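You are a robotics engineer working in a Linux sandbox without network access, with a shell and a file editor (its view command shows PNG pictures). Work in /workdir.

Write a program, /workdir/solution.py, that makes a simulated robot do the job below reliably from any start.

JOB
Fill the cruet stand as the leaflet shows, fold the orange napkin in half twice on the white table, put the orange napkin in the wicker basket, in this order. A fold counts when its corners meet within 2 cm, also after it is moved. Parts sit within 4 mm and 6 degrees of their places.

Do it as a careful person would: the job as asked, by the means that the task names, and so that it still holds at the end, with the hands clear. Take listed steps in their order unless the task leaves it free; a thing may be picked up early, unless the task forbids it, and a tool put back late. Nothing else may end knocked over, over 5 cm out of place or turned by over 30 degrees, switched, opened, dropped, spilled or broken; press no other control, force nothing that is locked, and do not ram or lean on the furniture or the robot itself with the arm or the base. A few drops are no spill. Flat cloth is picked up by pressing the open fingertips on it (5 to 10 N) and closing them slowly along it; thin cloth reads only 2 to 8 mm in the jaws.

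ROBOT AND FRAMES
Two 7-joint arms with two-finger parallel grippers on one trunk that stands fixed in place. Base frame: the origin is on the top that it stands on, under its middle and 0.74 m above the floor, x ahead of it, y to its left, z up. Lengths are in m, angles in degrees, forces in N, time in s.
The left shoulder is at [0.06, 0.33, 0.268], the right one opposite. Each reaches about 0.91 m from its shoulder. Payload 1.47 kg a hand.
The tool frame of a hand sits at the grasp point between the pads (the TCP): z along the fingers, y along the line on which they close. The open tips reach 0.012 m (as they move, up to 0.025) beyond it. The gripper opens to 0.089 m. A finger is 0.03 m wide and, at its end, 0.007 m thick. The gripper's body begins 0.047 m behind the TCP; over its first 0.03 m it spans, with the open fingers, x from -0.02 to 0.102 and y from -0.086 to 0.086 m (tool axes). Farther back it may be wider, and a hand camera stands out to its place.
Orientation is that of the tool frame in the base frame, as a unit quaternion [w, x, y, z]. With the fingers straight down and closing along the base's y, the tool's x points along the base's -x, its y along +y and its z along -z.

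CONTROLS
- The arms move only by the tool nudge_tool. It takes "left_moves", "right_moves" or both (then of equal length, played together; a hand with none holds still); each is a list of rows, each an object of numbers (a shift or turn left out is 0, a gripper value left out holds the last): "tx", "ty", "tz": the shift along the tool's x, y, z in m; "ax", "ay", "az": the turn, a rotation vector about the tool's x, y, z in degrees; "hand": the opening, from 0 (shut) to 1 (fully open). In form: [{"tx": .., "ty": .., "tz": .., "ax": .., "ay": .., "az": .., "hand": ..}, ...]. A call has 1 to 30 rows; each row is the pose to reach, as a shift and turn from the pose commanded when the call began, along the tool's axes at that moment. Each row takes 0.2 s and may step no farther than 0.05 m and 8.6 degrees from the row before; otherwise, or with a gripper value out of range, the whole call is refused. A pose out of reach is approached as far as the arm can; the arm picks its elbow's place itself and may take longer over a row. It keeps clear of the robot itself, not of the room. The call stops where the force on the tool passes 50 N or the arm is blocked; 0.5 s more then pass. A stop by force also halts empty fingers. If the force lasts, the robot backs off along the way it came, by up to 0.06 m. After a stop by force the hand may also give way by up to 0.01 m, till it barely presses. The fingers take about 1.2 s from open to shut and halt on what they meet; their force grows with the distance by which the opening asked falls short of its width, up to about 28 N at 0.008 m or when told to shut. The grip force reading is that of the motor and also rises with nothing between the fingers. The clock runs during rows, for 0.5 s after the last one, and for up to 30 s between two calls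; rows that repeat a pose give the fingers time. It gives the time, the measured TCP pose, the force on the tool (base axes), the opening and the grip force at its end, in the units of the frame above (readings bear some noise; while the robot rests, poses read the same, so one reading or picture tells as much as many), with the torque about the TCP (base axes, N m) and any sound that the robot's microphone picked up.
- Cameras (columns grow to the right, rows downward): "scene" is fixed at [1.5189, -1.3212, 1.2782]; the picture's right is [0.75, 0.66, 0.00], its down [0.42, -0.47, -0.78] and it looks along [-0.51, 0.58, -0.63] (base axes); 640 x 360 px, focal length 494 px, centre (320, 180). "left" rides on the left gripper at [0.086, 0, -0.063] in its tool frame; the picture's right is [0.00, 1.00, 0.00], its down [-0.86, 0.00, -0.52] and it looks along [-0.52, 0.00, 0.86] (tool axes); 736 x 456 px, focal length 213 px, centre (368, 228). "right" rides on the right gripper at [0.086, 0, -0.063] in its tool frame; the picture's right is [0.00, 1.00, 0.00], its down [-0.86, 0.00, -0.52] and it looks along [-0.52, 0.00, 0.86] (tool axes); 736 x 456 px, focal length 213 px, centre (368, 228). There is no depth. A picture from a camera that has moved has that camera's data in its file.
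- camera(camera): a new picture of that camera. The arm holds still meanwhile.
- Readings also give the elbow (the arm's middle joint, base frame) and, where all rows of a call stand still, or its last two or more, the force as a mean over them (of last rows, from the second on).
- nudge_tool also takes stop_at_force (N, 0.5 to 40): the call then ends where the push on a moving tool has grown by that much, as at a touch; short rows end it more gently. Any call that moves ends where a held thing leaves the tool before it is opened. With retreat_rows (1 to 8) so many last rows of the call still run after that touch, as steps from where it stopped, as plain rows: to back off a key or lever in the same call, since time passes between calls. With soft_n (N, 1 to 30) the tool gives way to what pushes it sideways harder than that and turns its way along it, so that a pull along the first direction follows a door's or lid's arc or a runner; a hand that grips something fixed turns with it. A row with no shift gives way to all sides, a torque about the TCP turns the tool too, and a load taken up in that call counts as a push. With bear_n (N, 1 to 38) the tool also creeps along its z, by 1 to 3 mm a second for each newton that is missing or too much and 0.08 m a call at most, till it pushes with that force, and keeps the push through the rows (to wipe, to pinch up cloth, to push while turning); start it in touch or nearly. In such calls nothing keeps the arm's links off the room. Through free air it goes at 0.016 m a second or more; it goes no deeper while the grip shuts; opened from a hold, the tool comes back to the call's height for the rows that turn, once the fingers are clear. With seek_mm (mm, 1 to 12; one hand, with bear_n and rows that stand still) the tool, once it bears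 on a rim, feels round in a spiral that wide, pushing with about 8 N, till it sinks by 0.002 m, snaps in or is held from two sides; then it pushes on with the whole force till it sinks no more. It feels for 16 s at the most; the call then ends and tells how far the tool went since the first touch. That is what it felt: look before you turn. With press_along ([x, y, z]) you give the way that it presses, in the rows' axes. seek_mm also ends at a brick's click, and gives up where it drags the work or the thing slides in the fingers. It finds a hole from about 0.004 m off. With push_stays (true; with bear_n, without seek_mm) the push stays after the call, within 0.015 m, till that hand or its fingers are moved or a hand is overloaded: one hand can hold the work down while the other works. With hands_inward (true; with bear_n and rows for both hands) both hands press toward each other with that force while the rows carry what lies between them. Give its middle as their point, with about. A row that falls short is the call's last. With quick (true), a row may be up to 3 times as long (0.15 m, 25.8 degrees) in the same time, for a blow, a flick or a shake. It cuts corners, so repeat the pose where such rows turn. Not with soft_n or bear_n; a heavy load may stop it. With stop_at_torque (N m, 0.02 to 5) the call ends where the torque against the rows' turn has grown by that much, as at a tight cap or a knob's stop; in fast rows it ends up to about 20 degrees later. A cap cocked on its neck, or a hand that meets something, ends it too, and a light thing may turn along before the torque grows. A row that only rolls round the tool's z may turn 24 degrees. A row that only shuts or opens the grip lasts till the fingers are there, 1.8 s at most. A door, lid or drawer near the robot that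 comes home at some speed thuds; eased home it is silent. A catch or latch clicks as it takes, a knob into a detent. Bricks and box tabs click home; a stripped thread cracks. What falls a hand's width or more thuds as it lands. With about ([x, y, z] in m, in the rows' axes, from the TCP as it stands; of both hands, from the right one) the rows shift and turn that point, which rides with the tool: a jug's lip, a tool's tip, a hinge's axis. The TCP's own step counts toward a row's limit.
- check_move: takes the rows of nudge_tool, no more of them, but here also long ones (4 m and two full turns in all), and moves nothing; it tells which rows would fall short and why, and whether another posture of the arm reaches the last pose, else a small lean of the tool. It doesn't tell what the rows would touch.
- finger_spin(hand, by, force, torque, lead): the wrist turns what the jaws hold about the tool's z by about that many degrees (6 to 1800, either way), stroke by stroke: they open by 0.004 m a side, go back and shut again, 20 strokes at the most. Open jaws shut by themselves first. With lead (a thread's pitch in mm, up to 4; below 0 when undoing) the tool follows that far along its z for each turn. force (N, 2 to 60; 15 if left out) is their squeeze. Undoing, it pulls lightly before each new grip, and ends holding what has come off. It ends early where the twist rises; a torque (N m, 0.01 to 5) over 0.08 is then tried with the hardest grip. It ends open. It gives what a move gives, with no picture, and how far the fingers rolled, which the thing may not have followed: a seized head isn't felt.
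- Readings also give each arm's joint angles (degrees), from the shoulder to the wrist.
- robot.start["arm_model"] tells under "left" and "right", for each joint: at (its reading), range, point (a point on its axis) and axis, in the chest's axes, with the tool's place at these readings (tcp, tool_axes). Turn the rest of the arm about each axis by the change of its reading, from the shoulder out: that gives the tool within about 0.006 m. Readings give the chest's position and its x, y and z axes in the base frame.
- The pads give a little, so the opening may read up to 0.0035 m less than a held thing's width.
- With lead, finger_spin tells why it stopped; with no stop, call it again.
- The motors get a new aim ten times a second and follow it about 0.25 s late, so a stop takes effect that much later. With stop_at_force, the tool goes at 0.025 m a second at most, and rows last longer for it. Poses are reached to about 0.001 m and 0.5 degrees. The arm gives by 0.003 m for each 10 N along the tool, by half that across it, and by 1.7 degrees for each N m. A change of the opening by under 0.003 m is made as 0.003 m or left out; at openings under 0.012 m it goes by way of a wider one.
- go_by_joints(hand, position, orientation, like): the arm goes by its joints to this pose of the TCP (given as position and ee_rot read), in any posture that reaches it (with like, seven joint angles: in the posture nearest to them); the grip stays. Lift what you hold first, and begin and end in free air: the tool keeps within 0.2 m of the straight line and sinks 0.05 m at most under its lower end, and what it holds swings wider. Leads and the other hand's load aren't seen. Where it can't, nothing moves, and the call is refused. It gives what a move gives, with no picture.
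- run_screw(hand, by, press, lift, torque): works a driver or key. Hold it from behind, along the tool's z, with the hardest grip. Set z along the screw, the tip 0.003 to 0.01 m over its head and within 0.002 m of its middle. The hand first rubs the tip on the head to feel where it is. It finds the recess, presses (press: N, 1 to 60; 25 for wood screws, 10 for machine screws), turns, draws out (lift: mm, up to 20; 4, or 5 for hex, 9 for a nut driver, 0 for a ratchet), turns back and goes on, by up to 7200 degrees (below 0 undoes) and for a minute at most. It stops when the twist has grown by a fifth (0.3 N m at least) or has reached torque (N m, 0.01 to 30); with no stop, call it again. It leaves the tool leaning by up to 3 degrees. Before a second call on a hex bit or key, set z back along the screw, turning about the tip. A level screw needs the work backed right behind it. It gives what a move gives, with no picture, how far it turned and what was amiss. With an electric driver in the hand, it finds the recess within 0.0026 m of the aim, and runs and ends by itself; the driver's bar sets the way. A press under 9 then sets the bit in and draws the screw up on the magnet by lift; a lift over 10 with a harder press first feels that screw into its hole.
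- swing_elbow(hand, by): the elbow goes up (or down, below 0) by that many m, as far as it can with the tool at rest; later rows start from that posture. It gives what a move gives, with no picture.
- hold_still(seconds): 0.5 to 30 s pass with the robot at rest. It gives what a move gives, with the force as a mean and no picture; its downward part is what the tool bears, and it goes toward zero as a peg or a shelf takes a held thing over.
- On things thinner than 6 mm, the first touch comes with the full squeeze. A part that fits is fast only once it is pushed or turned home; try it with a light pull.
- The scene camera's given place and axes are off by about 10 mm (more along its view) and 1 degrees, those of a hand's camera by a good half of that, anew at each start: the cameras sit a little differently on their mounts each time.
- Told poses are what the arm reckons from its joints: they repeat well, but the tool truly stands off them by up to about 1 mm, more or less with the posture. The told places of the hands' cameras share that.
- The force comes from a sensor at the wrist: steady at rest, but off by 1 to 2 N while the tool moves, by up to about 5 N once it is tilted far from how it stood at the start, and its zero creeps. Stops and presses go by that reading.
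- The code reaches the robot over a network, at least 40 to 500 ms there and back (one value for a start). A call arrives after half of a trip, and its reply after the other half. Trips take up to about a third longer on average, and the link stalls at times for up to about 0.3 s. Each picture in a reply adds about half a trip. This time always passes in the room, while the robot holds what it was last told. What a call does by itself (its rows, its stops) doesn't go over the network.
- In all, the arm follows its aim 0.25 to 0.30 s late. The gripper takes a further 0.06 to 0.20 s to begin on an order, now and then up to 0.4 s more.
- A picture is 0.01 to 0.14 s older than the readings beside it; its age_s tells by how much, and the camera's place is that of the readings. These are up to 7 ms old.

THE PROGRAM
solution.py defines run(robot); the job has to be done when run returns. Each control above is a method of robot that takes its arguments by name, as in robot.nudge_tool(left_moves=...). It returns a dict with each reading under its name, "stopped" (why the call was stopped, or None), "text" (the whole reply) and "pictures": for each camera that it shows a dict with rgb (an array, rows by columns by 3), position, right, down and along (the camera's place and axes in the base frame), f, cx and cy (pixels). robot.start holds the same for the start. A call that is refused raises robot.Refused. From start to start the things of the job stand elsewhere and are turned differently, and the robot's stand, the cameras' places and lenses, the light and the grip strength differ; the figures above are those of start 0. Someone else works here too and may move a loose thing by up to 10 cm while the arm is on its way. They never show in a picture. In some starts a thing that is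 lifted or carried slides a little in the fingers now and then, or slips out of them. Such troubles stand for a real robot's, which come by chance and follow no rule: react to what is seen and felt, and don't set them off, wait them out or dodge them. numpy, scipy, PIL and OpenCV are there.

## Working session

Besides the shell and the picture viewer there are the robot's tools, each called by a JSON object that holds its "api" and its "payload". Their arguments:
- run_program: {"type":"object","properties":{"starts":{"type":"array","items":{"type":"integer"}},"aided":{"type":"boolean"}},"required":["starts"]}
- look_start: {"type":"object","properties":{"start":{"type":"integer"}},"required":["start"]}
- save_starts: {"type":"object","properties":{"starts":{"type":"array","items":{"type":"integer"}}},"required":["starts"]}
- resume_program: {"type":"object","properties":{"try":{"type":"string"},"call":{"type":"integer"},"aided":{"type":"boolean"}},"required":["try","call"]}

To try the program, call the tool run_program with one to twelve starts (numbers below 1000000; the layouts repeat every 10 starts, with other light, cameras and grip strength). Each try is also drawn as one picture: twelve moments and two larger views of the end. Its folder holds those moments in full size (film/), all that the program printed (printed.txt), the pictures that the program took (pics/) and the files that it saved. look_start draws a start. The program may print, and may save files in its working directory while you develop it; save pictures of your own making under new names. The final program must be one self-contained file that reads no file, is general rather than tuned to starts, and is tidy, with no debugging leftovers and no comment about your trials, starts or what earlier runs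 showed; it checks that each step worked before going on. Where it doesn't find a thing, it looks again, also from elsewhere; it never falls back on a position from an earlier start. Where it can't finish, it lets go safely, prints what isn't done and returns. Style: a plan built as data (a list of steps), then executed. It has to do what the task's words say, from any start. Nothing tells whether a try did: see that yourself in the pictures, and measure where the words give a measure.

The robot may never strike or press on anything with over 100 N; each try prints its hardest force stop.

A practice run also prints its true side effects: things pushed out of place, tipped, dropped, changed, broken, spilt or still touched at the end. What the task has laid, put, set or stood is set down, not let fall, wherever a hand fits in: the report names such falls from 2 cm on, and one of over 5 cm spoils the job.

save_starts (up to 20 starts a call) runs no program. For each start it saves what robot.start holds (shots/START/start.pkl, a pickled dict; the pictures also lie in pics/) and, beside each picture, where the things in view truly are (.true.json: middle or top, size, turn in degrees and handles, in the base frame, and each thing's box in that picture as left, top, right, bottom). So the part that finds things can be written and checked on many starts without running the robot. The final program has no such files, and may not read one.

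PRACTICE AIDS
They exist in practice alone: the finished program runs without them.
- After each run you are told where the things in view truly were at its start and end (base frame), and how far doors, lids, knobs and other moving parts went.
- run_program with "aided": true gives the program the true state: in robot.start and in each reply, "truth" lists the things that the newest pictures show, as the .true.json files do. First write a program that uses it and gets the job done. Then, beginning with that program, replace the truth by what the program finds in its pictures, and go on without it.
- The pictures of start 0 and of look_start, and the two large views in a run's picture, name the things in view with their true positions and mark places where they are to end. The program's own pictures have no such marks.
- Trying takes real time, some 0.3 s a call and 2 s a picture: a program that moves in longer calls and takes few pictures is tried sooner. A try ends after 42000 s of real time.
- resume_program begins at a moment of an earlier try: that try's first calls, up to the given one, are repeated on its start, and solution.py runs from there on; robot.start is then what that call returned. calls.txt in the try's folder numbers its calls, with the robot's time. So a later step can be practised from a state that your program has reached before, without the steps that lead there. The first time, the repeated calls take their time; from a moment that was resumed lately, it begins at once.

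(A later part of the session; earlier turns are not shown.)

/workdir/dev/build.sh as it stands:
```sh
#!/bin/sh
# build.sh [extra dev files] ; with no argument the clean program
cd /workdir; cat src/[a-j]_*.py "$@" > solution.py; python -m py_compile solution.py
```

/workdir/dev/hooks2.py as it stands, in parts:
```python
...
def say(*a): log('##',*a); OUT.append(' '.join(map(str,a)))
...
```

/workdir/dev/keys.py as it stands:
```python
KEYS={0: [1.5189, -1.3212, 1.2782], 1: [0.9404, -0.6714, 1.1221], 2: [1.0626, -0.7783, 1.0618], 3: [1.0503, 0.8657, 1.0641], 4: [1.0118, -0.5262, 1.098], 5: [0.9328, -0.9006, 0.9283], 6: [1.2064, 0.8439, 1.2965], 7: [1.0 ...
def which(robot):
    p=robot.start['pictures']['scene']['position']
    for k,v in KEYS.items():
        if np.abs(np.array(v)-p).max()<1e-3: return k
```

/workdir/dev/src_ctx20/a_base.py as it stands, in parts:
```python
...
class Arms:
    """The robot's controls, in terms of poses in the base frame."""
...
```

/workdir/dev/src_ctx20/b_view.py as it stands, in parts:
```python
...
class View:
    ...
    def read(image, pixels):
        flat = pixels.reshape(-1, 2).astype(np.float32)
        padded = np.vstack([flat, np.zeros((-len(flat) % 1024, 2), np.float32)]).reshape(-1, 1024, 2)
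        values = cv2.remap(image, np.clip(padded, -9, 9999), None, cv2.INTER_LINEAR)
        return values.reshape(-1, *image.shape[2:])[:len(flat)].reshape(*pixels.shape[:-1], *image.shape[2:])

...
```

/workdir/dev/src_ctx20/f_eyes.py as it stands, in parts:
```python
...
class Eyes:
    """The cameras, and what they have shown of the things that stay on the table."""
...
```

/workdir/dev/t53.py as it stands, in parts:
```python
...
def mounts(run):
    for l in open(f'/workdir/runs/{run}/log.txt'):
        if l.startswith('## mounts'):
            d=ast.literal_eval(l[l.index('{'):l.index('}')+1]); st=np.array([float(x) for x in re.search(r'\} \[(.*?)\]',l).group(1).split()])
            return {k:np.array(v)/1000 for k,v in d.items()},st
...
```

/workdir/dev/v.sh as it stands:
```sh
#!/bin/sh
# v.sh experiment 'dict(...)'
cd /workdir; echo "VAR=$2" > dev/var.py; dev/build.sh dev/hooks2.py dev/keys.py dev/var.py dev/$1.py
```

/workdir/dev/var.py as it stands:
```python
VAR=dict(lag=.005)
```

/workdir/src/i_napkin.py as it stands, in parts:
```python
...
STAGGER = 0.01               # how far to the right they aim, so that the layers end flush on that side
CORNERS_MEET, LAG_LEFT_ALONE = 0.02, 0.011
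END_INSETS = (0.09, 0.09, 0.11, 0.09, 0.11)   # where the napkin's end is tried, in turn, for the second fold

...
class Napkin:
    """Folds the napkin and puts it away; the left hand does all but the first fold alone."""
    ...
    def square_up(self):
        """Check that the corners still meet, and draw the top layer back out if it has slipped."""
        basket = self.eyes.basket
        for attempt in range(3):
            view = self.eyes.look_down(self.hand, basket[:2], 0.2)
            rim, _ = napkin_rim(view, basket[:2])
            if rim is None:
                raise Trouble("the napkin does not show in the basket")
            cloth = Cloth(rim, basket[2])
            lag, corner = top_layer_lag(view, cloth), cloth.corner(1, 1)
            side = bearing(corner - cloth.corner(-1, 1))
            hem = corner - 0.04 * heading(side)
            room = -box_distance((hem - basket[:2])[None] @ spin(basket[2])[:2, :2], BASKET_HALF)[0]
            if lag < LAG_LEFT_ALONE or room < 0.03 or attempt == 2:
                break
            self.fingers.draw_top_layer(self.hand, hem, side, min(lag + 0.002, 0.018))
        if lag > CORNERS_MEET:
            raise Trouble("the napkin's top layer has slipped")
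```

{"api": "run_program", "payload": {"starts": [60,61,62,63,64,65,66,67,68,69,73,74], "aided": true}}

```text
start 60: the program ran to its end; ended at 303 s after 162 calls; force stops 0; side effects: none; picture: runs/098_start60/film.png
truly, at the start (base frame, m): cruet stand middle [0.485, -0.145, 0.082], turned 90.0 degrees; table oil bottle middle [0.676, -0.338, 0.068], turned 80.0 degrees; green sauce bottle middle [0.765, -0.353, 0.068], turned 80.0 degrees; table vinegar bottle middle [0.587, -0.323, 0.068], turned 80.0 degrees; table salt shaker middle [0.629, -0.406, 0.037], turned 80.0 degrees; table pepper shaker middle [0.767, -0.429, 0.037], turned 80.0 degrees; table paprika shaker middle [0.56, -0.395, 0.037], turned 80.0 degrees; toothpick holder middle [0.698, -0.418, 0.037], turned 80.0 degrees; orange napkin middle [0.663, 0.375, 0.0], its own corners [[0.838, 0.196, 0.001], [0.839, 0.539, 0.001], [0.497, 0.547, 0.001], [0.496, 0.203, 0.001]], 100% lying open; white table top [0.39, -0.025, 0.0], turned 90.0 degrees; wicker basket inside top [0.7, 0.006, 0.004], turned 94.0 degrees; cruet leaflet middle [0.229, -0.368, 0.133], turned 86.0 degrees
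truly, at the end (base frame, m): cruet stand middle [0.485, -0.145, 0.082], turned 90.0 degrees; table oil bottle middle [0.676, -0.338, 0.068], turned 80.0 degrees; green sauce bottle middle [0.765, -0.353, 0.068], turned 80.0 degrees; table vinegar bottle middle [0.587, -0.323, 0.068], turned 80.0 degrees; table salt shaker middle [0.629, -0.406, 0.037], turned 80.0 degrees; table pepper shaker middle [0.767, -0.429, 0.037], turned 80.0 degrees; table paprika shaker middle [0.56, -0.395, 0.037], turned 80.0 degrees; toothpick holder middle [0.698, -0.418, 0.037], turned 80.0 degrees; orange napkin middle [0.685, 0.0, 0.008], its own corners [[0.745, 0.093, 0.007], [0.749, 0.096, 0.005], [0.75, 0.097, 0.006], [0.739, 0.096, 0.007]], 26% lying open; white table top [0.39, -0.025, 0.0], turned 90.0 degrees; wicker basket inside top [0.7, 0.006, 0.004], turned 94.0 degrees; wicker basket middle [0.7, 0.006, 0.019], turned 94.0 degrees; cruet leaflet middle [0.229, -0.368, 0.133], turned 86.0 degrees; brown cruet tray middle [0.671, -0.371, 0.006], turned 80.0 degrees
truly, parts that move: burger press plunger slides from 0 (shut) to 85 (open) mm: -0 at the start, -0 to -0 on the way, -0 at the end; salad spinner basket turns from 0 (shut) to 360 (open) degrees: -0 at the start, -0 to -0 on the way, -0 at the end; salad spinner lid turns from 0 (shut) to 105 (open) degrees: -0 at the start, -0 to -0 on the way, -0 at the end
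o 2.0 2.0  F1 R (-6,3) L (7,-4) | o 4.0  F2 (-4,6) (5,-5) (-2,-1) MAX 14 z 32 | o 4.0  BASKET (-4,4) (7,4) (5,4) MAX 11 z 34 | lag 6 lag 3 DRAWN (-6,3) (5,4) (4,3) MAX 11 z 34 |

start 61: the program ran to its end; ended at 362 s after 173 calls; force stops 0; side effects: none; picture: runs/098_start61/film.png
truly, at the start (base frame, m): cruet stand middle [0.485, -0.045, 0.082], turned 90.0 degrees; table oil bottle middle [0.684, -0.261, 0.068], turned 88.0 degrees; green sauce bottle middle [0.774, -0.265, 0.068], turned 88.0 degrees; table vinegar bottle middle [0.594, -0.257, 0.068], turned 88.0 degrees; table salt shaker middle [0.646, -0.334, 0.037], turned 88.0 degrees; table pepper shaker middle [0.786, -0.34, 0.037], turned 88.0 degrees; table paprika shaker middle [0.576, -0.331, 0.037], turned 88.0 degrees; toothpick holder middle [0.716, -0.337, 0.037], turned 88.0 degrees; orange napkin middle [0.612, 0.437, 0.0], its own corners [[0.8, 0.272, 0.001], [0.774, 0.615, 0.001], [0.433, 0.595, 0.001], [0.459, 0.253, 0.001]], 100% lying open; white table top [0.39, 0.075, 0.0], turned 90.0 degrees; wicker basket inside top [0.693, 0.088, 0.004], turned 91.0 degrees; cruet leaflet middle [0.27, -0.297, 0.133], turned 90.0 degrees
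truly, at the end (base frame, m): cruet stand middle [0.485, -0.045, 0.082], turned 90.0 degrees; table oil bottle middle [0.684, -0.261, 0.068], turned 88.0 degrees; green sauce bottle middle [0.774, -0.265, 0.068], turned 88.0 degrees; table vinegar bottle middle [0.594, -0.257, 0.068], turned 88.0 degrees; table salt shaker middle [0.646, -0.334, 0.037], turned 88.0 degrees; table pepper shaker middle [0.786, -0.34, 0.037], turned 88.0 degrees; table paprika shaker middle [0.576, -0.331, 0.037], turned 88.0 degrees; toothpick holder middle [0.716, -0.337, 0.037], turned 88.0 degrees; orange napkin middle [0.68, 0.093, 0.008], its own corners [[0.747, 0.184, 0.007], [0.745, 0.182, 0.005], [0.749, 0.184, 0.006], [0.741, 0.193, 0.006]], 27% lying open; white table top [0.39, 0.075, 0.0], turned 90.0 degrees; wicker basket inside top [0.693, 0.088, 0.004], turned 91.0 degrees; wicker basket middle [0.693, 0.088, 0.019], turned 91.0 degrees; cruet leaflet middle [0.27, -0.297, 0.133], turned 90.0 degrees; brown cruet tray middle [0.682, -0.294, 0.006], turned 88.0 degrees
truly, parts that move: burger press plunger slides from 0 (shut) to 85 (open) mm: -0 at the start, -0 to -0 on the way, -0 at the end; salad spinner basket turns from 0 (shut) to 360 (open) degrees: -0 at the start, -0 to -0 on the way, -0 at the end; salad spinner lid turns from 0 (shut) to 105 (open) degrees: -0 at the start, -0 to -0 on the way, -0 at the end
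o 2.5 2.5  F1 R (-4,2) L (9,-4) | o 4.0  F2 (-2,7) (4,-5) (-5,0) MAX 13 z 30 | o 3.2  BASKET (-3,10) (5,-1) (1,-2) MAX 13 z 33 | lag 8 lag 8 DRAWN (-5,9) (4,0) (-1,-2) MAX 12 z 32 | lag 8 DRAWN (-6,9) (2,0) (-2,-2) MAX 12 z 31 |

start 62: the program ran to its end; ended at 302 s after 154 calls; force stops 0; side effects: none; picture: runs/098_start62/film.png
truly, at the start (base frame, m): cruet stand middle [0.485, -0.249, 0.082], turned 91.0 degrees; table oil bottle middle [0.639, -0.441, 0.068], turned 93.0 degrees; green sauce bottle middle [0.729, -0.436, 0.068], turned 93.0 degrees; table vinegar bottle middle [0.549, -0.446, 0.068], turned 93.0 degrees; table salt shaker middle [0.608, -0.518, 0.037], turned 93.0 degrees; table pepper shaker middle [0.748, -0.51, 0.037], turned 93.0 degrees; table paprika shaker middle [0.538, -0.521, 0.037], turned 93.0 degrees; toothpick holder middle [0.678, -0.514, 0.037], turned 93.0 degrees; orange napkin middle [0.619, 0.246, 0.0], its own corners [[0.805, 0.078, 0.001], [0.784, 0.421, 0.001], [0.442, 0.407, 0.001], [0.463, 0.064, 0.001]], 100% lying open; white table top [0.39, -0.125, 0.0], turned 90.0 degrees; wicker basket inside top [0.699, -0.117, 0.004], turned 88.0 degrees; cruet leaflet middle [0.239, -0.46, 0.133], turned 93.0 degrees
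truly, at the end (base frame, m): cruet stand middle [0.485, -0.249, 0.082], turned 91.0 degrees; table oil bottle middle [0.639, -0.441, 0.068], turned 93.0 degrees; green sauce bottle middle [0.729, -0.436, 0.068], turned 93.0 degrees; table vinegar bottle middle [0.549, -0.446, 0.068], turned 93.0 degrees; table salt shaker middle [0.608, -0.518, 0.037], turned 93.0 degrees; table pepper shaker middle [0.748, -0.51, 0.037], turned 93.0 degrees; table paprika shaker middle [0.538, -0.521, 0.037], turned 93.0 degrees; toothpick holder middle [0.678, -0.514, 0.037], turned 93.0 degrees; orange napkin middle [0.695, -0.135, 0.008], its own corners [[0.785, -0.063, 0.007], [0.783, -0.06, 0.005], [0.782, -0.064, 0.006], [0.778, -0.057, 0.006]], 27% lying open; white table top [0.39, -0.125, 0.0], turned 90.0 degrees; wicker basket inside top [0.699, -0.117, 0.004], turned 88.0 degrees; wicker basket middle [0.699, -0.117, 0.019], turned 88.0 degrees; brown cruet tray middle [0.641, -0.474, 0.006], turned 93.0 degrees; cruet leaflet middle [0.239, -0.46, 0.133], turned 93.0 degrees
truly, parts that move: burger press plunger slides from 0 (shut) to 85 (open) mm: -0 at the start, -0 to -0 on the way, -0 at the end; salad spinner basket turns from 0 (shut) to 360 (open) degrees: -0 at the start, -0 to -0 on the way, -0 at the end; salad spinner lid turns from 0 (shut) to 105 (open) degrees: -0 at the start, -0 to -0 on the way, -0 at the end; salad spinner crank turns from 0 (shut) to 360 (open) degrees: -0 at the start, -0 to -0 on the way, -0 at the end
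o 2.1 2.1  F1 R (-4,5) L (4,-4) | o 3.6  F2 (-3,5) (2,-3) (-1,0) MAX 9 z 30 | o 12.8  BASKET (-7,6) (-3,-1) (-2,3) MAX 9 z 36 | lag 5

start 63: the program ran to its end; ended at 288 s after 164 calls; force stops 0; side effects: none; picture: runs/098_start63/film.png
truly, at the start (base frame, m): cruet stand middle [0.466, 0.052, 0.082], turned 91.0 degrees; table oil bottle middle [0.665, -0.168, 0.068], turned 87.0 degrees; green sauce bottle middle [0.755, -0.174, 0.068], turned 87.0 degrees; table vinegar bottle middle [0.575, -0.163, 0.068], turned 87.0 degrees; table salt shaker middle [0.626, -0.241, 0.037], turned 87.0 degrees; table pepper shaker middle [0.766, -0.249, 0.037], turned 87.0 degrees; table paprika shaker middle [0.556, -0.237, 0.037], turned 87.0 degrees; toothpick holder middle [0.696, -0.245, 0.037], turned 87.0 degrees; orange napkin middle [0.645, 0.561, 0.0], its own corners [[0.838, 0.402, 0.001], [0.802, 0.743, 0.001], [0.461, 0.714, 0.001], [0.497, 0.372, 0.001]], 100% lying open; white table top [0.39, 0.175, 0.0], turned 90.0 degrees; wicker basket inside top [0.71, 0.126, 0.004], turned 93.0 degrees
truly, at the end (base frame, m): cruet stand middle [0.466, 0.052, 0.082], turned 91.0 degrees; table oil bottle middle [0.665, -0.168, 0.068], turned 87.0 degrees; green sauce bottle middle [0.755, -0.174, 0.068], turned 87.0 degrees; table vinegar bottle middle [0.575, -0.163, 0.068], turned 87.0 degrees; table salt shaker middle [0.626, -0.241, 0.037], turned 87.0 degrees; table pepper shaker middle [0.766, -0.249, 0.037], turned 87.0 degrees; table paprika shaker middle [0.556, -0.237, 0.037], turned 87.0 degrees; toothpick holder middle [0.696, -0.245, 0.037], turned 87.0 degrees; orange napkin middle [0.7, 0.111, 0.008],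 its own corners [[0.78, 0.192, 0.007], [0.773, 0.197, 0.005], [0.779, 0.195, 0.006], [0.768, 0.197, 0.007]], 27% lying open; white table top [0.39, 0.175, 0.0], turned 90.0 degrees; wicker basket inside top [0.71, 0.125, 0.004], turned 93.0 degrees; wicker basket middle [0.71, 0.125, 0.019], turned 93.0 degrees; cruet leaflet middle [0.258, -0.163, 0.133], turned 97.0 degrees; brown cruet tray middle [0.663, -0.201, 0.006], turned 87.0 degrees
truly, parts that move: burger press plunger slides from 0 (shut) to 85 (open) mm: -0 at the start, -0 to -0 on the way, -0 at the end; salad spinner basket turns from 0 (shut) to 360 (open) degrees: -0 at the start, -0 to -0 on the way, -0 at the end; salad spinner lid turns from 0 (shut) to 105 (open) degrees: -0 at the start, -0 to -0 on the way, -0 at the end
o 2.0 2.4  F1 R (-8,4,9) L (8,-6) | o 4.1  F2 (-6,7) (5,-4) (-3,2) MAX 15 z 33 | o 4.1  BASKET (-11,7) (0,5) (-6,7) MAX 13 z 35 | lag 8 lag 4 DRAWN (-12,5) (-1,3) (-7,5) MAX 13 z 34 |

start 64: the program ran to its end; ended at 267 s after 145 calls; force stops 0; side effects: none; picture: runs/098_start64/film.png
truly, at the start (base frame, m): cruet stand middle [0.485, 0.005, 0.082], turned 90.0 degrees; table oil bottle middle [0.636, -0.18, 0.068], turned 98.0 degrees; green sauce bottle middle [0.725, -0.168, 0.068], turned 98.0 degrees; table vinegar bottle middle [0.547, -0.192, 0.068], turned 98.0 degrees; table salt shaker middle [0.611, -0.259, 0.037], turned 98.0 degrees; table pepper shaker middle [0.75, -0.241, 0.037], turned 98.0 degrees; table paprika shaker middle [0.542, -0.268, 0.037], turned 98.0 degrees; toothpick holder middle [0.68, -0.25, 0.037], turned 98.0 degrees; orange napkin middle [0.647, 0.527, 0.0], its own corners [[0.813, 0.34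, 0.001], [0.83, 0.683, 0.001], [0.489, 0.707, 0.001], [0.472, 0.364, 0.001]], 100% lying open; white table top [0.39, 0.125, 0.0], turned 90.0 degrees; wicker basket inside top [0.699, 0.159, 0.004], turned 95.0 degrees
truly, at the end (base frame, m): cruet stand middle [0.485, 0.005, 0.082], turned 90.0 degrees; table oil bottle middle [0.636, -0.18, 0.068], turned 98.0 degrees; green sauce bottle middle [0.725, -0.168, 0.068], turned 98.0 degrees; table vinegar bottle middle [0.547, -0.192, 0.068], turned 98.0 degrees; table salt shaker middle [0.611, -0.259, 0.037], turned 98.0 degrees; table pepper shaker middle [0.75, -0.241, 0.037], turned 98.0 degrees; table paprika shaker middle [0.542, -0.268, 0.037], turned 98.0 degrees; toothpick holder middle [0.68, -0.25, 0.037], turned 98.0 degrees; orange napkin middle [0.679, 0.16, 0.008], its own corners [[0.736, 0.257, 0.007], [0.73, 0.254, 0.005], [0.74, 0.26, 0.005], [0.734, 0.262, 0.006]], 27% lying open; white table top [0.39, 0.125, 0.0], turned 90.0 degrees; wicker basket inside top [0.699, 0.159, 0.004], turned 95.0 degrees; wicker basket middle [0.699, 0.159, 0.019], turned 95.0 degrees; cruet leaflet middle [0.252, -0.215, 0.133], turned 87.0 degrees; brown cruet tray middle [0.64, -0.213, 0.006], turned 98.0 degrees
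truly, parts that move: burger press plunger slides from 0 (shut) to 85 (open) mm: -0 at the start, -0 to -0 on the way, -0 at the end; salad spinner basket turns from 0 (shut) to 360 (open) degrees: -0 at the start, -0 to -0 on the way, -0 at the end; salad spinner lid turns from 0 (shut) to 105 (open) degrees: -0 at the start, -0 to -0 on the way, -0 at the end
o 1.9 2.4  F1 R (-5,0) L (10,-5) | o 4.8  F2 (-3,7) (3,-2) (-7,3) MAX 11 z 30 | o 9.2  BASKET (-2,5) (4,3) (-6,-3) MAX 11 z 32 | lag 4

start 65: the program ran to its end; ended at 306 s after 150 calls; force stops 0; side effects: none; picture: runs/098_start65/film.png
truly, at the start (base frame, m): cruet stand middle [0.485, -0.095, 0.082], turned 90.0 degrees; table oil bottle middle [0.651, -0.292, 0.068], turned 80.0 degrees; green sauce bottle middle [0.739, -0.307, 0.068], turned 80.0 degrees; table vinegar bottle middle [0.562, -0.276, 0.068], turned 80.0 degrees; table salt shaker middle [0.603, -0.36, 0.037], turned 80.0 degrees; table pepper shaker middle [0.741, -0.384, 0.037], turned 80.0 degrees; table paprika shaker middle [0.534, -0.348, 0.037], turned 80.0 degrees; toothpick holder middle [0.672, -0.372, 0.037], turned 80.0 degrees; orange napkin middle [0.665, 0.389, 0.0], its own corners [[0.834, 0.204, 0.001], [0.846, 0.547, 0.001], [0.505, 0.567, 0.001], [0.492, 0.223, 0.001]], 100% lying open; white table top [0.39, 0.025, 0.0], turned 90.0 degrees; wicker basket inside top [0.706, -0.007, 0.004], turned 98.0 degrees
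truly, at the end (base frame, m): cruet stand middle [0.485, -0.095, 0.082], turned 90.0 degrees; table oil bottle middle [0.651, -0.292, 0.068], turned 80.0 degrees; green sauce bottle middle [0.739, -0.307, 0.068], turned 80.0 degrees; table vinegar bottle middle [0.562, -0.276, 0.068], turned 80.0 degrees; table salt shaker middle [0.603, -0.36, 0.037], turned 80.0 degrees; table pepper shaker middle [0.741, -0.384, 0.037], turned 80.0 degrees; table paprika shaker middle [0.534, -0.348, 0.037], turned 80.0 degrees; toothpick holder middle [0.672, -0.372, 0.037], turned 80.0 degrees; orange napkin middle [0.684, -0.003, 0.008], its own corners [[0.724, 0.103, 0.007], [0.728, 0.097, 0.005], [0.732, 0.103, 0.006], [0.723, 0.106, 0.006]], 27% lying open; white table top [0.39, 0.025, 0.0], turned 90.0 degrees; wicker basket inside top [0.706, -0.007, 0.004], turned 98.0 degrees; wicker basket middle [0.706, -0.007, 0.019], turned 98.0 degrees; cruet leaflet middle [0.249, -0.325, 0.133], turned 100.0 degrees; brown cruet tray middle [0.645, -0.324, 0.006], turned 80.0 degrees
truly, parts that move: burger press plunger slides from 0 (shut) to 85 (open) mm: -0 at the start, -0 to -0 on the way, -0 at the end; salad spinner basket turns from 0 (shut) to 360 (open) degrees: -0 at the start, -0 to -0 on the way, -0 at the end; salad spinner lid turns from 0 (shut) to 105 (open) degrees: -0 at the start, -0 to -0 on the way, -0 at the end; salad spinner crank turns from 0 (shut) to 360 (open) degrees: -0 at the start, -0 to -0 on the way, -0 at the end
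o 2.4 1.9  F1 R (-1,4) L (7,-1) | o 4.0  F2 (1,5) (5,-3) (-3,-1) MAX 8 z 30 | o 8.3  BASKET (-1,3) (8,0) (4,-6) MAX 10 z 33 | lag 1

start 66: the program ran to its end; ended at 311 s after 162 calls; force stops 0; side effects: none; picture: runs/098_start66/film.png
truly, at the start (base frame, m): cruet stand middle [0.485, -0.145, 0.082], turned 90.0 degrees; table oil bottle middle [0.662, -0.338, 0.068], turned 80.0 degrees; green sauce bottle middle [0.75, -0.353, 0.068], turned 80.0 degrees; table vinegar bottle middle [0.573, -0.323, 0.068], turned 80.0 degrees; table salt shaker middle [0.615, -0.406, 0.037], turned 80.0 degrees; table pepper shaker middle [0.753, -0.429, 0.037], turned 80.0 degrees; table paprika shaker middle [0.546, -0.395, 0.037], turned 80.0 degrees; toothpick holder middle [0.684, -0.418, 0.037], turned 80.0 degrees; orange napkin middle [0.582, 0.348, 0.0], its own corners [[0.793, 0.213, 0.001], [0.716, 0.548, 0.001], [0.381, 0.478, 0.001], [0.458, 0.143, 0.001]], 100% lying open; white table top [0.39, -0.025, 0.0], turned 90.0 degrees; wicker basket inside top [0.693, -0.042, 0.004], turned 92.0 degrees; cruet leaflet middle [0.254, -0.394, 0.133], turned 90.0 degrees
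truly, at the end (base frame, m): cruet stand middle [0.485, -0.145, 0.082], turned 90.0 degrees; table oil bottle middle [0.662, -0.338, 0.068], turned 80.0 degrees; green sauce bottle middle [0.75, -0.353, 0.068], turned 80.0 degrees; table vinegar bottle middle [0.573, -0.323, 0.068], turned 80.0 degrees; table salt shaker middle [0.615, -0.406, 0.037], turned 80.0 degrees; table pepper shaker middle [0.753, -0.429, 0.037], turned 80.0 degrees; table paprika shaker middle [0.546, -0.395, 0.037], turned 80.0 degrees; toothpick holder middle [0.684, -0.418, 0.037], turned 80.0 degrees; orange napkin middle [0.692, -0.053, 0.008], its own corners [[0.773, 0.022, 0.007], [0.776, 0.025, 0.005], [0.78, 0.026, 0.006], [0.768, 0.025, 0.007]], 26% lying open; white table top [0.39, -0.025, 0.0], turned 90.0 degrees; wicker basket inside top [0.693, -0.042, 0.004], turned 92.0 degrees; wicker basket middle [0.693, -0.042, 0.019], turned 92.0 degrees; cruet leaflet middle [0.254, -0.394, 0.133], turned 90.0 degrees; brown cruet tray middle [0.656, -0.371, 0.006], turned 80.0 degrees
truly, parts that move: burger press plunger slides from 0 (shut) to 85 (open) mm: -0 at the start, -0 to -0 on the way, -0 at the end; salad spinner basket turns from 0 (shut) to 360 (open) degrees: -0 at the start, -0 to -0 on the way, -0 at the end; salad spinner lid turns from 0 (shut) to 105 (open) degrees: -0 at the start, -0 to -0 on the way, -0 at the end; salad spinner crank turns from 0 (shut) to 360 (open) degrees: -0 at the start, -0 to -0 on the way, -0 at the end
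o 1.9 2.5  F1 R (-7,1) L (9,-4) | o 4.0  F2 (-5,7) (3,-2) (-6,3) MAX 12 z 32 | o 7.1  BASKET (-4,6) (7,8) (3,8) MAX 11 z 32 | lag 9 lag 4 DRAWN (-5,3) (7,4) (3,3) MAX 12 z 32 |

start 67: the program ran to its end; ended at 293 s after 163 calls; force stops 0; side effects: none; picture: runs/098_start67/film.png
truly, at the start (base frame, m): cruet stand middle [0.485, -0.145, 0.082], turned 90.0 degrees; table oil bottle middle [0.654, -0.334, 0.068], turned 94.0 degrees; green sauce bottle middle [0.744, -0.328, 0.068], turned 94.0 degrees; table vinegar bottle middle [0.565, -0.341, 0.068], turned 94.0 degrees; table salt shaker middle [0.625, -0.412, 0.037], turned 94.0 degrees; table pepper shaker middle [0.764, -0.402, 0.037], turned 94.0 degrees; table paprika shaker middle [0.555, -0.416, 0.037], turned 94.0 degrees; toothpick holder middle [0.694, -0.407, 0.037], turned 94.0 degrees; orange napkin middle [0.653, 0.349, 0.0], its own corners [[0.836, 0.179, 0.001], [0.821, 0.522, 0.001], [0.479, 0.513, 0.001], [0.494, 0.17, 0.001]], 100% lying open; white table top [0.39, -0.025, 0.0], turned 90.0 degrees; wicker basket inside top [0.694, -0.009, 0.004], turned 88.0 degrees; cruet leaflet middle [0.227, -0.361, 0.133], turned 92.0 degrees; wicker basket middle [0.694, -0.009, 0.019], turned 88.0 degrees
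truly, at the end (base frame, m): cruet stand middle [0.485, -0.145, 0.082], turned 90.0 degrees; table oil bottle middle [0.654, -0.334, 0.068], turned 94.0 degrees; green sauce bottle middle [0.744, -0.328, 0.068], turned 94.0 degrees; table vinegar bottle middle [0.565, -0.341, 0.068], turned 94.0 degrees; table salt shaker middle [0.625, -0.412, 0.037], turned 94.0 degrees; table pepper shaker middle [0.764, -0.402, 0.037], turned 94.0 degrees; table paprika shaker middle [0.555, -0.416, 0.037], turned 94.0 degrees; toothpick holder middle [0.694, -0.407, 0.037], turned 94.0 degrees; orange napkin middle [0.69, -0.019, 0.008], its own corners [[0.78, 0.05, 0.007], [0.776, 0.05, 0.005], [0.782, 0.054, 0.006], [0.775, 0.056, 0.007]], 27% lying open; white table top [0.39, -0.025, 0.0], turned 90.0 degrees; wicker basket inside top [0.694, -0.009, 0.004], turned 88.0 degrees; wicker basket middle [0.694, -0.009, 0.019], turned 88.0 degrees; brown cruet tray middle [0.657, -0.367, 0.006], turned 94.0 degrees; cruet leaflet middle [0.227, -0.361, 0.133], turned 92.0 degrees
truly, parts that move: burger press plunger slides from 0 (shut) to 85 (open) mm: -0 at the start, -0 to -0 on the way, -0 at the end; salad spinner basket turns from 0 (shut) to 360 (open) degrees: -0 at the start, -0 to -0 on the way, -0 at the end; salad spinner lid turns from 0 (shut) to 105 (open) degrees: -0 at the start, -0 to -0 on the way, -0 at the end
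o 2.6 2.6  F1 R (-5,2) L (8,-6) | o 3.8  F2 (-5,8) (1,-2) (-8,2) MAX 11 z 32 | o 11.5  BASKET (-6,15) (0,13) (-4,9) MAX 16 z 36 | lag 13 lag 3 DRAWN (-5,6) (2,4) (-4,0) MAX 7 z 35 |

start 68: the program ran to its end; ended at 295 s after 160 calls; force stops 0; side effects: none; picture: runs/098_start68/film.png
truly, at the start (base frame, m): cruet stand middle [0.472, -0.242, 0.082], turned 89.0 degrees; table oil bottle middle [0.676, -0.435, 0.068], turned 96.0 degrees; green sauce bottle middle [0.765, -0.425, 0.068], turned 96.0 degrees; table vinegar bottle middle [0.586, -0.445, 0.068], turned 96.0 degrees; table salt shaker middle [0.649, -0.514, 0.037], turned 96.0 degrees; table pepper shaker middle [0.788, -0.498, 0.037], turned 96.0 degrees; table paprika shaker middle [0.58, -0.521, 0.037], turned 96.0 degrees; toothpick holder middle [0.719, -0.506, 0.037], turned 96.0 degrees; orange napkin middle [0.638, 0.286, 0.0], its own corners [[0.808, 0.102, 0.001], [0.818, 0.445, 0.001], [0.477, 0.463, 0.001], [0.466, 0.119, 0.001]], 100% lying open; white table top [0.39, -0.125, 0.0], turned 90.0 degrees; wicker basket inside top [0.697, -0.11, 0.004], turned 100.0 degrees; cruet leaflet middle [0.269, -0.472, 0.133], turned 95.0 degrees
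truly, at the end (base frame, m): cruet stand middle [0.472, -0.242, 0.082], turned 89.0 degrees; table oil bottle middle [0.676, -0.435, 0.068], turned 96.0 degrees; green sauce bottle middle [0.765, -0.425, 0.068], turned 96.0 degrees; table vinegar bottle middle [0.586, -0.445, 0.068], turned 96.0 degrees; table salt shaker middle [0.649, -0.514, 0.037], turned 96.0 degrees; table pepper shaker middle [0.788, -0.498, 0.037], turned 96.0 degrees; table paprika shaker middle [0.58, -0.521, 0.037], turned 96.0 degrees; toothpick holder middle [0.719, -0.506, 0.037], turned 96.0 degrees; orange napkin middle [0.695, -0.137, 0.009], its own corners [[0.773, -0.056, 0.007], [0.771, -0.051, 0.005], [0.774, -0.052, 0.007], [0.765, -0.051, 0.007]], 26% lying open; white table top [0.39, -0.125, 0.0], turned 90.0 degrees; wicker basket inside top [0.697, -0.11, 0.004], turned 100.0 degrees; wicker basket middle [0.697, -0.11, 0.019], turned 100.0 degrees; cruet leaflet middle [0.269, -0.472, 0.133], turned 95.0 degrees; brown cruet tray middle [0.679, -0.468, 0.006], turned 96.0 degrees
truly, parts that move: burger press plunger slides from 0 (shut) to 85 (open) mm: -0 at the start, -0 to -0 on the way, -0 at the end; salad spinner basket turns from 0 (shut) to 360 (open) degrees: -0 at the start, -0 to -0 on the way, -0 at the end; salad spinner lid turns from 0 (shut) to 105 (open) degrees: -0 at the start, -0 to -0 on the way, -0 at the end
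o 2.4 2.0  F1 R (-5,2) L (7,-5) | o 4.0  F2 (-5,7) (1,-2) (-6,3) MAX 10 z 31 | o 11.2  BASKET (-8,7) (0,5) (-2,7) MAX 10 z 38 | lag 7 lag 4 DRAWN (-8,5) (1,4) (-2,5) MAX 9 z 38 |

start 69: the program ran to its end; ended at 294 s after 165 calls; force stops 0; side effects: none; picture: runs/098_start69/film.png
truly, at the start (base frame, m): cruet stand middle [0.464, -0.236, 0.082], turned 92.0 degrees; table oil bottle middle [0.669, -0.44, 0.068], turned 94.0 degrees; green sauce bottle middle [0.759, -0.433, 0.068], turned 94.0 degrees; table vinegar bottle middle [0.579, -0.446, 0.068], turned 94.0 degrees; table salt shaker middle [0.639, -0.517, 0.037], turned 94.0 degrees; table pepper shaker middle [0.779, -0.507, 0.037], turned 94.0 degrees; table paprika shaker middle [0.57, -0.522, 0.037], turned 94.0 degrees; toothpick holder middle [0.709, -0.512, 0.037], turned 94.0 degrees; orange napkin middle [0.611, 0.243, 0.0], its own corners [[0.772, 0.051, 0.001], [0.798, 0.394, 0.001], [0.458, 0.427, 0.001], [0.432, 0.084, 0.001]], 100% lying open; white table top [0.39, -0.125, 0.0], turned 90.0 degrees; wicker basket inside top [0.706, -0.089, 0.004], turned 88.0 degrees; cruet leaflet middle [0.261, -0.465, 0.133], turned 93.0 degrees
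truly, at the end (base frame, m): cruet stand middle [0.464, -0.236, 0.082], turned 92.0 degrees; table oil bottle middle [0.669, -0.44, 0.068], turned 94.0 degrees; green sauce bottle middle [0.759, -0.433, 0.068], turned 94.0 degrees; table vinegar bottle middle [0.579, -0.446, 0.068], turned 94.0 degrees; table salt shaker middle [0.639, -0.517, 0.037], turned 94.0 degrees; table pepper shaker middle [0.779, -0.507, 0.037], turned 94.0 degrees; table paprika shaker middle [0.57, -0.522, 0.037], turned 94.0 degrees; toothpick holder middle [0.709, -0.512, 0.037], turned 94.0 degrees; orange napkin middle [0.696, -0.085, 0.008], its own corners [[0.773, -0.001, 0.008], [0.768, -0.003, 0.005], [0.771, 0.003, 0.006], [0.766, 0.007, 0.007]], 27% lying open; white table top [0.39, -0.125, 0.0], turned 90.0 degrees; wicker basket inside top [0.706, -0.088, 0.004], turned 88.0 degrees; wicker basket middle [0.706, -0.088, 0.019], turned 88.0 degrees; cruet leaflet middle [0.261, -0.465, 0.133], turned 93.0 degrees; brown cruet tray middle [0.671, -0.473, 0.006], turned 94.0 degrees
truly, parts that move: burger press plunger slides from 0 (shut) to 85 (open) mm: -0 at the start, -0 to -0 on the way, -0 at the end; salad spinner lid turns from 0 (shut) to 105 (open) degrees: -0 at the start, -0 to -0 on the way, -0 at the end; salad spinner basket turns from 0 (shut) to 360 (open) degrees: -0 at the start, -0 to -0 on the way, -0 at the end
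o 2.1 2.3  F1 R (-3,4) L (6,-3) | o 3.9  F2 (-3,8) (3,-4) (-4,-1) MAX 13 z 30 | o 11.2  BASKET (-7,11) (-1,4) (-5,0) MAX 13 z 39 | lag 10 lag 7 DRAWN (-7,8) (-2,4) (-5,-2) MAX 10 z 37 |

start 73: the program ran to its end; ended at 303 s after 176 calls; force stops 0; side effects: none; picture: runs/098_start73/film.png
truly, at the start (base frame, m): cruet stand middle [0.466, 0.052, 0.082], turned 91.0 degrees; table oil bottle middle [0.665, -0.168, 0.068], turned 87.0 degrees; green sauce bottle middle [0.755, -0.174, 0.068], turned 87.0 degrees; table vinegar bottle middle [0.575, -0.163, 0.068], turned 87.0 degrees; table salt shaker middle [0.626, -0.241, 0.037], turned 87.0 degrees; table pepper shaker middle [0.766, -0.249, 0.037], turned 87.0 degrees; table paprika shaker middle [0.556, -0.237, 0.037], turned 87.0 degrees; toothpick holder middle [0.696, -0.245, 0.037], turned 87.0 degrees; orange napkin middle [0.645, 0.561, 0.0], its own corners [[0.838, 0.402, 0.001], [0.802, 0.743, 0.001], [0.461, 0.714, 0.001], [0.497, 0.372, 0.001]], 100% lying open; white table top [0.39, 0.175, 0.0], turned 90.0 degrees; wicker basket inside top [0.71, 0.126, 0.004], turned 93.0 degrees
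truly, at the end (base frame, m): cruet stand middle [0.466, 0.052, 0.082], turned 91.0 degrees; table oil bottle middle [0.665, -0.168, 0.068], turned 87.0 degrees; green sauce bottle middle [0.755, -0.174, 0.068], turned 87.0 degrees; table vinegar bottle middle [0.575, -0.163, 0.068], turned 87.0 degrees; table salt shaker middle [0.626, -0.241, 0.037], turned 87.0 degrees; table pepper shaker middle [0.766, -0.249, 0.037], turned 87.0 degrees; table paprika shaker middle [0.556, -0.237, 0.037], turned 87.0 degrees; toothpick holder middle [0.696, -0.245, 0.037], turned 87.0 degrees; orange napkin middle [0.709, 0.135, 0.008], its own corners [[0.783, 0.22, 0.007], [0.775, 0.222, 0.005], [0.78, 0.227, 0.005], [0.773, 0.23, 0.006]], 27% lying open; white table top [0.39, 0.175, 0.0], turned 90.0 degrees; wicker basket inside top [0.71, 0.126, 0.004], turned 93.0 degrees; wicker basket middle [0.71, 0.126, 0.019], turned 93.0 degrees; cruet leaflet middle [0.258, -0.163, 0.133], turned 97.0 degrees; brown cruet tray middle [0.663, -0.201, 0.006], turned 87.0 degrees
truly, parts that move: burger press plunger slides from 0 (shut) to 85 (open) mm: -0 at the start, -0 to -0 on the way, -0 at the end; salad spinner basket turns from 0 (shut) to 360 (open) degrees: -0 at the start, -0 to -0 on the way, -0 at the end; salad spinner lid turns from 0 (shut) to 105 (open) degrees: -0 at the start, -0 to -0 on the way, -0 at the end
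o 2.0 2.0  F1 R (-7,2,8) L (11,-7) | o 4.0  F2 (-5,8) (0,-4) (-9,3) MAX 13 z 33 | o 9.2  BASKET (-10,16) (-3,13) (-8,10) MAX 18 z 34 | lag 16 lag 14 DRAWN (-12,16) (-6,13) (-11,9) MAX 20 z 33 | lag 10 DRAWN (-10,10) (-3,7) (-8,2) MAX 14 z 33 |

start 74: the program ran to its end; ended at 307 s after 179 calls; force stops 0; side effects: none; picture: runs/098_start74/film.png
truly, at the start (base frame, m): cruet stand middle [0.485, 0.005, 0.082], turned 90.0 degrees; table oil bottle middle [0.636, -0.18, 0.068], turned 98.0 degrees; green sauce bottle middle [0.725, -0.168, 0.068], turned 98.0 degrees; table vinegar bottle middle [0.547, -0.192, 0.068], turned 98.0 degrees; table salt shaker middle [0.611, -0.259, 0.037], turned 98.0 degrees; table pepper shaker middle [0.75, -0.241, 0.037], turned 98.0 degrees; table paprika shaker middle [0.542, -0.268, 0.037], turned 98.0 degrees; toothpick holder middle [0.68, -0.25, 0.037], turned 98.0 degrees; orange napkin middle [0.647, 0.527, 0.0], its own corners [[0.813, 0.34, 0.001], [0.83, 0.683, 0.001], [0.489, 0.707, 0.001], [0.472, 0.364, 0.001]], 100% lying open; white table top [0.39, 0.125, 0.0], turned 90.0 degrees; wicker basket inside top [0.699, 0.159, 0.004], turned 95.0 degrees; cruet leaflet middle [0.252, -0.215, 0.133], turned 87.0 degrees
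truly, at the end (base frame, m): cruet stand middle [0.485, 0.005, 0.082], turned 90.0 degrees; table oil bottle middle [0.636, -0.18, 0.068], turned 98.0 degrees; green sauce bottle middle [0.725, -0.168, 0.068], turned 98.0 degrees; table vinegar bottle middle [0.547, -0.192, 0.068], turned 98.0 degrees; table salt shaker middle [0.611, -0.259, 0.037], turned 98.0 degrees; table pepper shaker middle [0.75, -0.241, 0.037], turned 98.0 degrees; table paprika shaker middle [0.542, -0.268, 0.037], turned 98.0 degrees; toothpick holder middle [0.68, -0.25, 0.037], turned 98.0 degrees; orange napkin middle [0.684, 0.158, 0.008], its own corners [[0.748, 0.252, 0.006], [0.737, 0.26, 0.005], [0.743, 0.256, 0.006], [0.732, 0.254, 0.007]], 26% lying open; white table top [0.39, 0.125, 0.0], turned 90.0 degrees; wicker basket inside top [0.699, 0.159, 0.004], turned 95.0 degrees; wicker basket middle [0.699, 0.159, 0.019], turned 95.0 degrees; cruet leaflet middle [0.252, -0.215, 0.133], turned 87.0 degrees; brown cruet tray middle [0.64, -0.213, 0.006], turned 98.0 degrees
truly, parts that move: burger press plunger slides from 0 (shut) to 85 (open) mm: -0 at the start, -0 to -0 on the way, -0 at the end; salad spinner basket turns from 0 (shut) to 360 (open) degrees: -0 at the start, -0 to -0 on the way, -0 at the end; salad spinner lid turns from 0 (shut) to 105 (open) degrees: -0 at the start, -0 to -0 on the way, -0 at the end
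o 2.3 2.3  F1 R (-8,1) L (10,-8) | o 4.4  F2 (-8,8) (7,-4) (-3,3) MAX 19 z 32 | o 6.0  BASKET (-14,7) (-1,7) (-6,12) MAX 15 z 35 | lag 13 lag 11 DRAWN (-15,4) (-5,7) (-10,11) MAX 15 z 33 | lag 10 DRAWN (-16,2) (-5,4) (-11,8) MAX 16 z 32 |
```

```bash
cd /workdir; for s in 73 74; do grep -h "## mounts" runs/098_start$s/log.txt | cut -c1-250; grep -n "square_up" runs/098_start$s/log.txt | head -2 | cut -c1-120; done
python - <<'E'
f='src/i_napkin.py'; s=open(f).read()
old='''hem, side, min(lag + 0.002, 0.018))'''
new='''hem, side + DRAW_SLANT, min(lag + 0.002, 0.018))'''
assert old in s; s=s.replace(old,new)
s=s.replace('''CORNERS_MEET, LAG_LEFT_ALONE = 0.02, 0.011
''','''CORNERS_MEET = 0.02
LAG_LEFT_ALONE = 0.012       # how far the top layer may end short of the others before it is drawn out
DRAW_SLANT = 15              # it is drawn a little backward, since it also slips forward
''')
open(f,'w').write(s)
E
cat > dev/e55.py <<'E'

LAG_LEFT_ALONE=VAR['lag']
def run(robot):
    arms=Arms(robot); eyes=Eyes(arms); eyes.mounts['left'][:]=np.array(VAR['mount'])/1000
    N=Napkin(arms,eyes); eyes.basket=np.array(VAR['basket']); IX.extend([3,2,0,1])
    try: N.square_up()
    except Trouble as e: say(e)
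    except Exception: print(traceback.format_exc()[-900:])
    print(*OUT)
E
```

```text
## mounts {'scene': [0.0, 0.0, 0.0, 0.0, 0.0, 0.0], 'left': [4.9, 2.8, 2.1, -7.9, -13.4, -2.8], 'right': [1.5, -5.8, 5.0, 2.3, 7.7, -12.3]} [0.46546952 0.05167409 0.48392598] (-1,0)
164:149 263.1 square_up/look_down/glide   L8 [0.6617, 0.1413, 0.2279] F[0.1, 0.3, -0.5] M[-0.06, -0.01, -0.01] o0.0888 g
165:150 pic v037 left square_up/look_down
## mounts {'scene': [0.0, 0.0, 0.0, 0.0, 0.0, 0.0], 'left': [2.6, 0.1, 4.9, -0.9, -8.0, 8.9], 'right': [6.3, 2.6, 8.7, 3.3, -8.5, -4.0]} [0.48549127 0.00515332 0.1275807 ] (0,0)
166:151 264.5 square_up/look_down/glide   L8 [0.6516, 0.1738, 0.2287] F[-0.6, -0.4, 0.5] M[0.03, -0.07, 0.01] o0.0888 g0
167:152 pic v035 left square_up/look_down
```

```bash
cd /workdir && dev/v.sh e55 "dict(lag=.009,mount=[4.9,2.8,2.1,-7.9,-13.4,-2.8],basket=[.71,.126,3])"
```

```text
(no output)
```

{"api": "resume_program", "payload": {"try": "098_start73", "call": 150, "aided": true}}

```text
start 73: the program ran to its end; ended at 286 s after 14 calls; force stops 0; side effects: none; picture: runs/099_start73/film.png
truly, at the start (base frame, m): cruet stand middle [0.466, 0.052, 0.082], turned 91.0 degrees; table oil bottle middle [0.665, -0.168, 0.068], turned 87.0 degrees; green sauce bottle middle [0.755, -0.174, 0.068], turned 87.0 degrees; table vinegar bottle middle [0.575, -0.163, 0.068], turned 87.0 degrees; table salt shaker middle [0.626, -0.241, 0.037], turned 87.0 degrees; table pepper shaker middle [0.766, -0.249, 0.037], turned 87.0 degrees; table paprika shaker middle [0.556, -0.237, 0.037], turned 87.0 degrees; toothpick holder middle [0.696, -0.245, 0.037], turned 87.0 degrees; orange napkin middle [0.645, 0.561, 0.0], its own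 corners [[0.838, 0.402, 0.001], [0.802, 0.743, 0.001], [0.461, 0.714, 0.001], [0.497, 0.372, 0.001]], 100% lying open; white table top [0.39, 0.175, 0.0], turned 90.0 degrees; wicker basket inside top [0.71, 0.126, 0.004], turned 93.0 degrees
truly, at the end (base frame, m): cruet stand middle [0.466, 0.052, 0.082], turned 91.0 degrees; table oil bottle middle [0.665, -0.168, 0.068], turned 87.0 degrees; green sauce bottle middle [0.755, -0.174, 0.068], turned 87.0 degrees; table vinegar bottle middle [0.575, -0.163, 0.068], turned 87.0 degrees; table salt shaker middle [0.626, -0.241, 0.037], turned 87.0 degrees; table pepper shaker middle [0.766, -0.249, 0.037], turned 87.0 degrees; table paprika shaker middle [0.556, -0.237, 0.037], turned 87.0 degrees; toothpick holder middle [0.696, -0.245, 0.037], turned 87.0 degrees; orange napkin middle [0.706, 0.118, 0.008], its own corners [[0.782, 0.202, 0.007], [0.779, 0.201, 0.005], [0.784, 0.205, 0.006], [0.777, 0.208, 0.006]], 27% lying open; white table top [0.39, 0.175, 0.0], turned 90.0 degrees; wicker basket inside top [0.71, 0.126, 0.004], turned 93.0 degrees; wicker basket middle [0.71, 0.126, 0.019], turned 93.0 degrees; cruet leaflet middle [0.258, -0.163, 0.133], turned 97.0 degrees; brown cruet tray middle [0.663, -0.201, 0.006], turned 87.0 degrees
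truly, parts that move: burger press plunger slides from 0 (shut) to 85 (open) mm: -0 at the start, -0 to -0 on the way, -0 at the end; salad spinner basket turns from 0 (shut) to 360 (open) degrees: -0 at the start, -0 to -0 on the way, -0 at the end; salad spinner lid turns from 0 (shut) to 105 (open) degrees: -0 at the start, -0 to -0 on the way, -0 at the end
lag 16 lag 4 DRAWN (-5,6) (2,3) (-3,-1) MAX 7 z 33 |
```

```bash
cd /workdir && dev/v.sh e55 "dict(lag=.009,mount=[2.6,0.1,4.9,-0.9,-8.0,8.9],basket=[.699,.159,5])"
```

```text
(no output)
```

{"api": "resume_program", "payload": {"try": "098_start74", "call": 152, "aided": true}}

```text
start 74: the program ran to its end; ended at 287 s after 15 calls; force stops 0; side effects: none; picture: runs/100_start74/film.png
truly, at the start (base frame, m): cruet stand middle [0.485, 0.005, 0.082], turned 90.0 degrees; table oil bottle middle [0.636, -0.18, 0.068], turned 98.0 degrees; green sauce bottle middle [0.725, -0.168, 0.068], turned 98.0 degrees; table vinegar bottle middle [0.547, -0.192, 0.068], turned 98.0 degrees; table salt shaker middle [0.611, -0.259, 0.037], turned 98.0 degrees; table pepper shaker middle [0.75, -0.241, 0.037], turned 98.0 degrees; table paprika shaker middle [0.542, -0.268, 0.037], turned 98.0 degrees; toothpick holder middle [0.68, -0.25, 0.037], turned 98.0 degrees; orange napkin middle [0.647, 0.527, 0.0], its own corners [[0.813, 0.34, 0.001], [0.83, 0.683, 0.001], [0.489, 0.707, 0.001], [0.472, 0.364, 0.001]], 100% lying open; white table top [0.39, 0.125, 0.0], turned 90.0 degrees; wicker basket inside top [0.699, 0.159, 0.004], turned 95.0 degrees; cruet leaflet middle [0.252, -0.215, 0.133], turned 87.0 degrees
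truly, at the end (base frame, m): cruet stand middle [0.485, 0.005, 0.082], turned 90.0 degrees; table oil bottle middle [0.636, -0.18, 0.068], turned 98.0 degrees; green sauce bottle middle [0.725, -0.168, 0.068], turned 98.0 degrees; table vinegar bottle middle [0.547, -0.192, 0.068], turned 98.0 degrees; table salt shaker middle [0.611, -0.259, 0.037], turned 98.0 degrees; table pepper shaker middle [0.75, -0.241, 0.037], turned 98.0 degrees; table paprika shaker middle [0.542, -0.268, 0.037], turned 98.0 degrees; toothpick holder middle [0.68, -0.25, 0.037], turned 98.0 degrees; orange napkin middle [0.682, 0.15, 0.009], its own corners [[0.747, 0.242, 0.007], [0.742, 0.249, 0.005], [0.746, 0.246, 0.006], [0.735, 0.244, 0.007]], 26% lying open; white table top [0.39, 0.125, 0.0], turned 90.0 degrees; wicker basket inside top [0.699, 0.159, 0.004], turned 95.0 degrees; wicker basket middle [0.699, 0.159, 0.019], turned 95.0 degrees; cruet leaflet middle [0.252, -0.215, 0.133], turned 87.0 degrees; brown cruet tray middle [0.64, -0.213, 0.006], turned 98.0 degrees
truly, parts that move: burger press plunger slides from 0 (shut) to 85 (open) mm: -0 at the start, -0 to -0 on the way, -0 at the end; salad spinner basket turns from 0 (shut) to 360 (open) degrees: -0 at the start, -0 to -0 on the way, -0 at the end; salad spinner lid turns from 0 (shut) to 105 (open) degrees: -0 at the start, -0 to -0 on the way, -0 at the end
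lag 13 lag 9 DRAWN (-12,2) (-1,4) (-5,7) MAX 12 z 33 |
```

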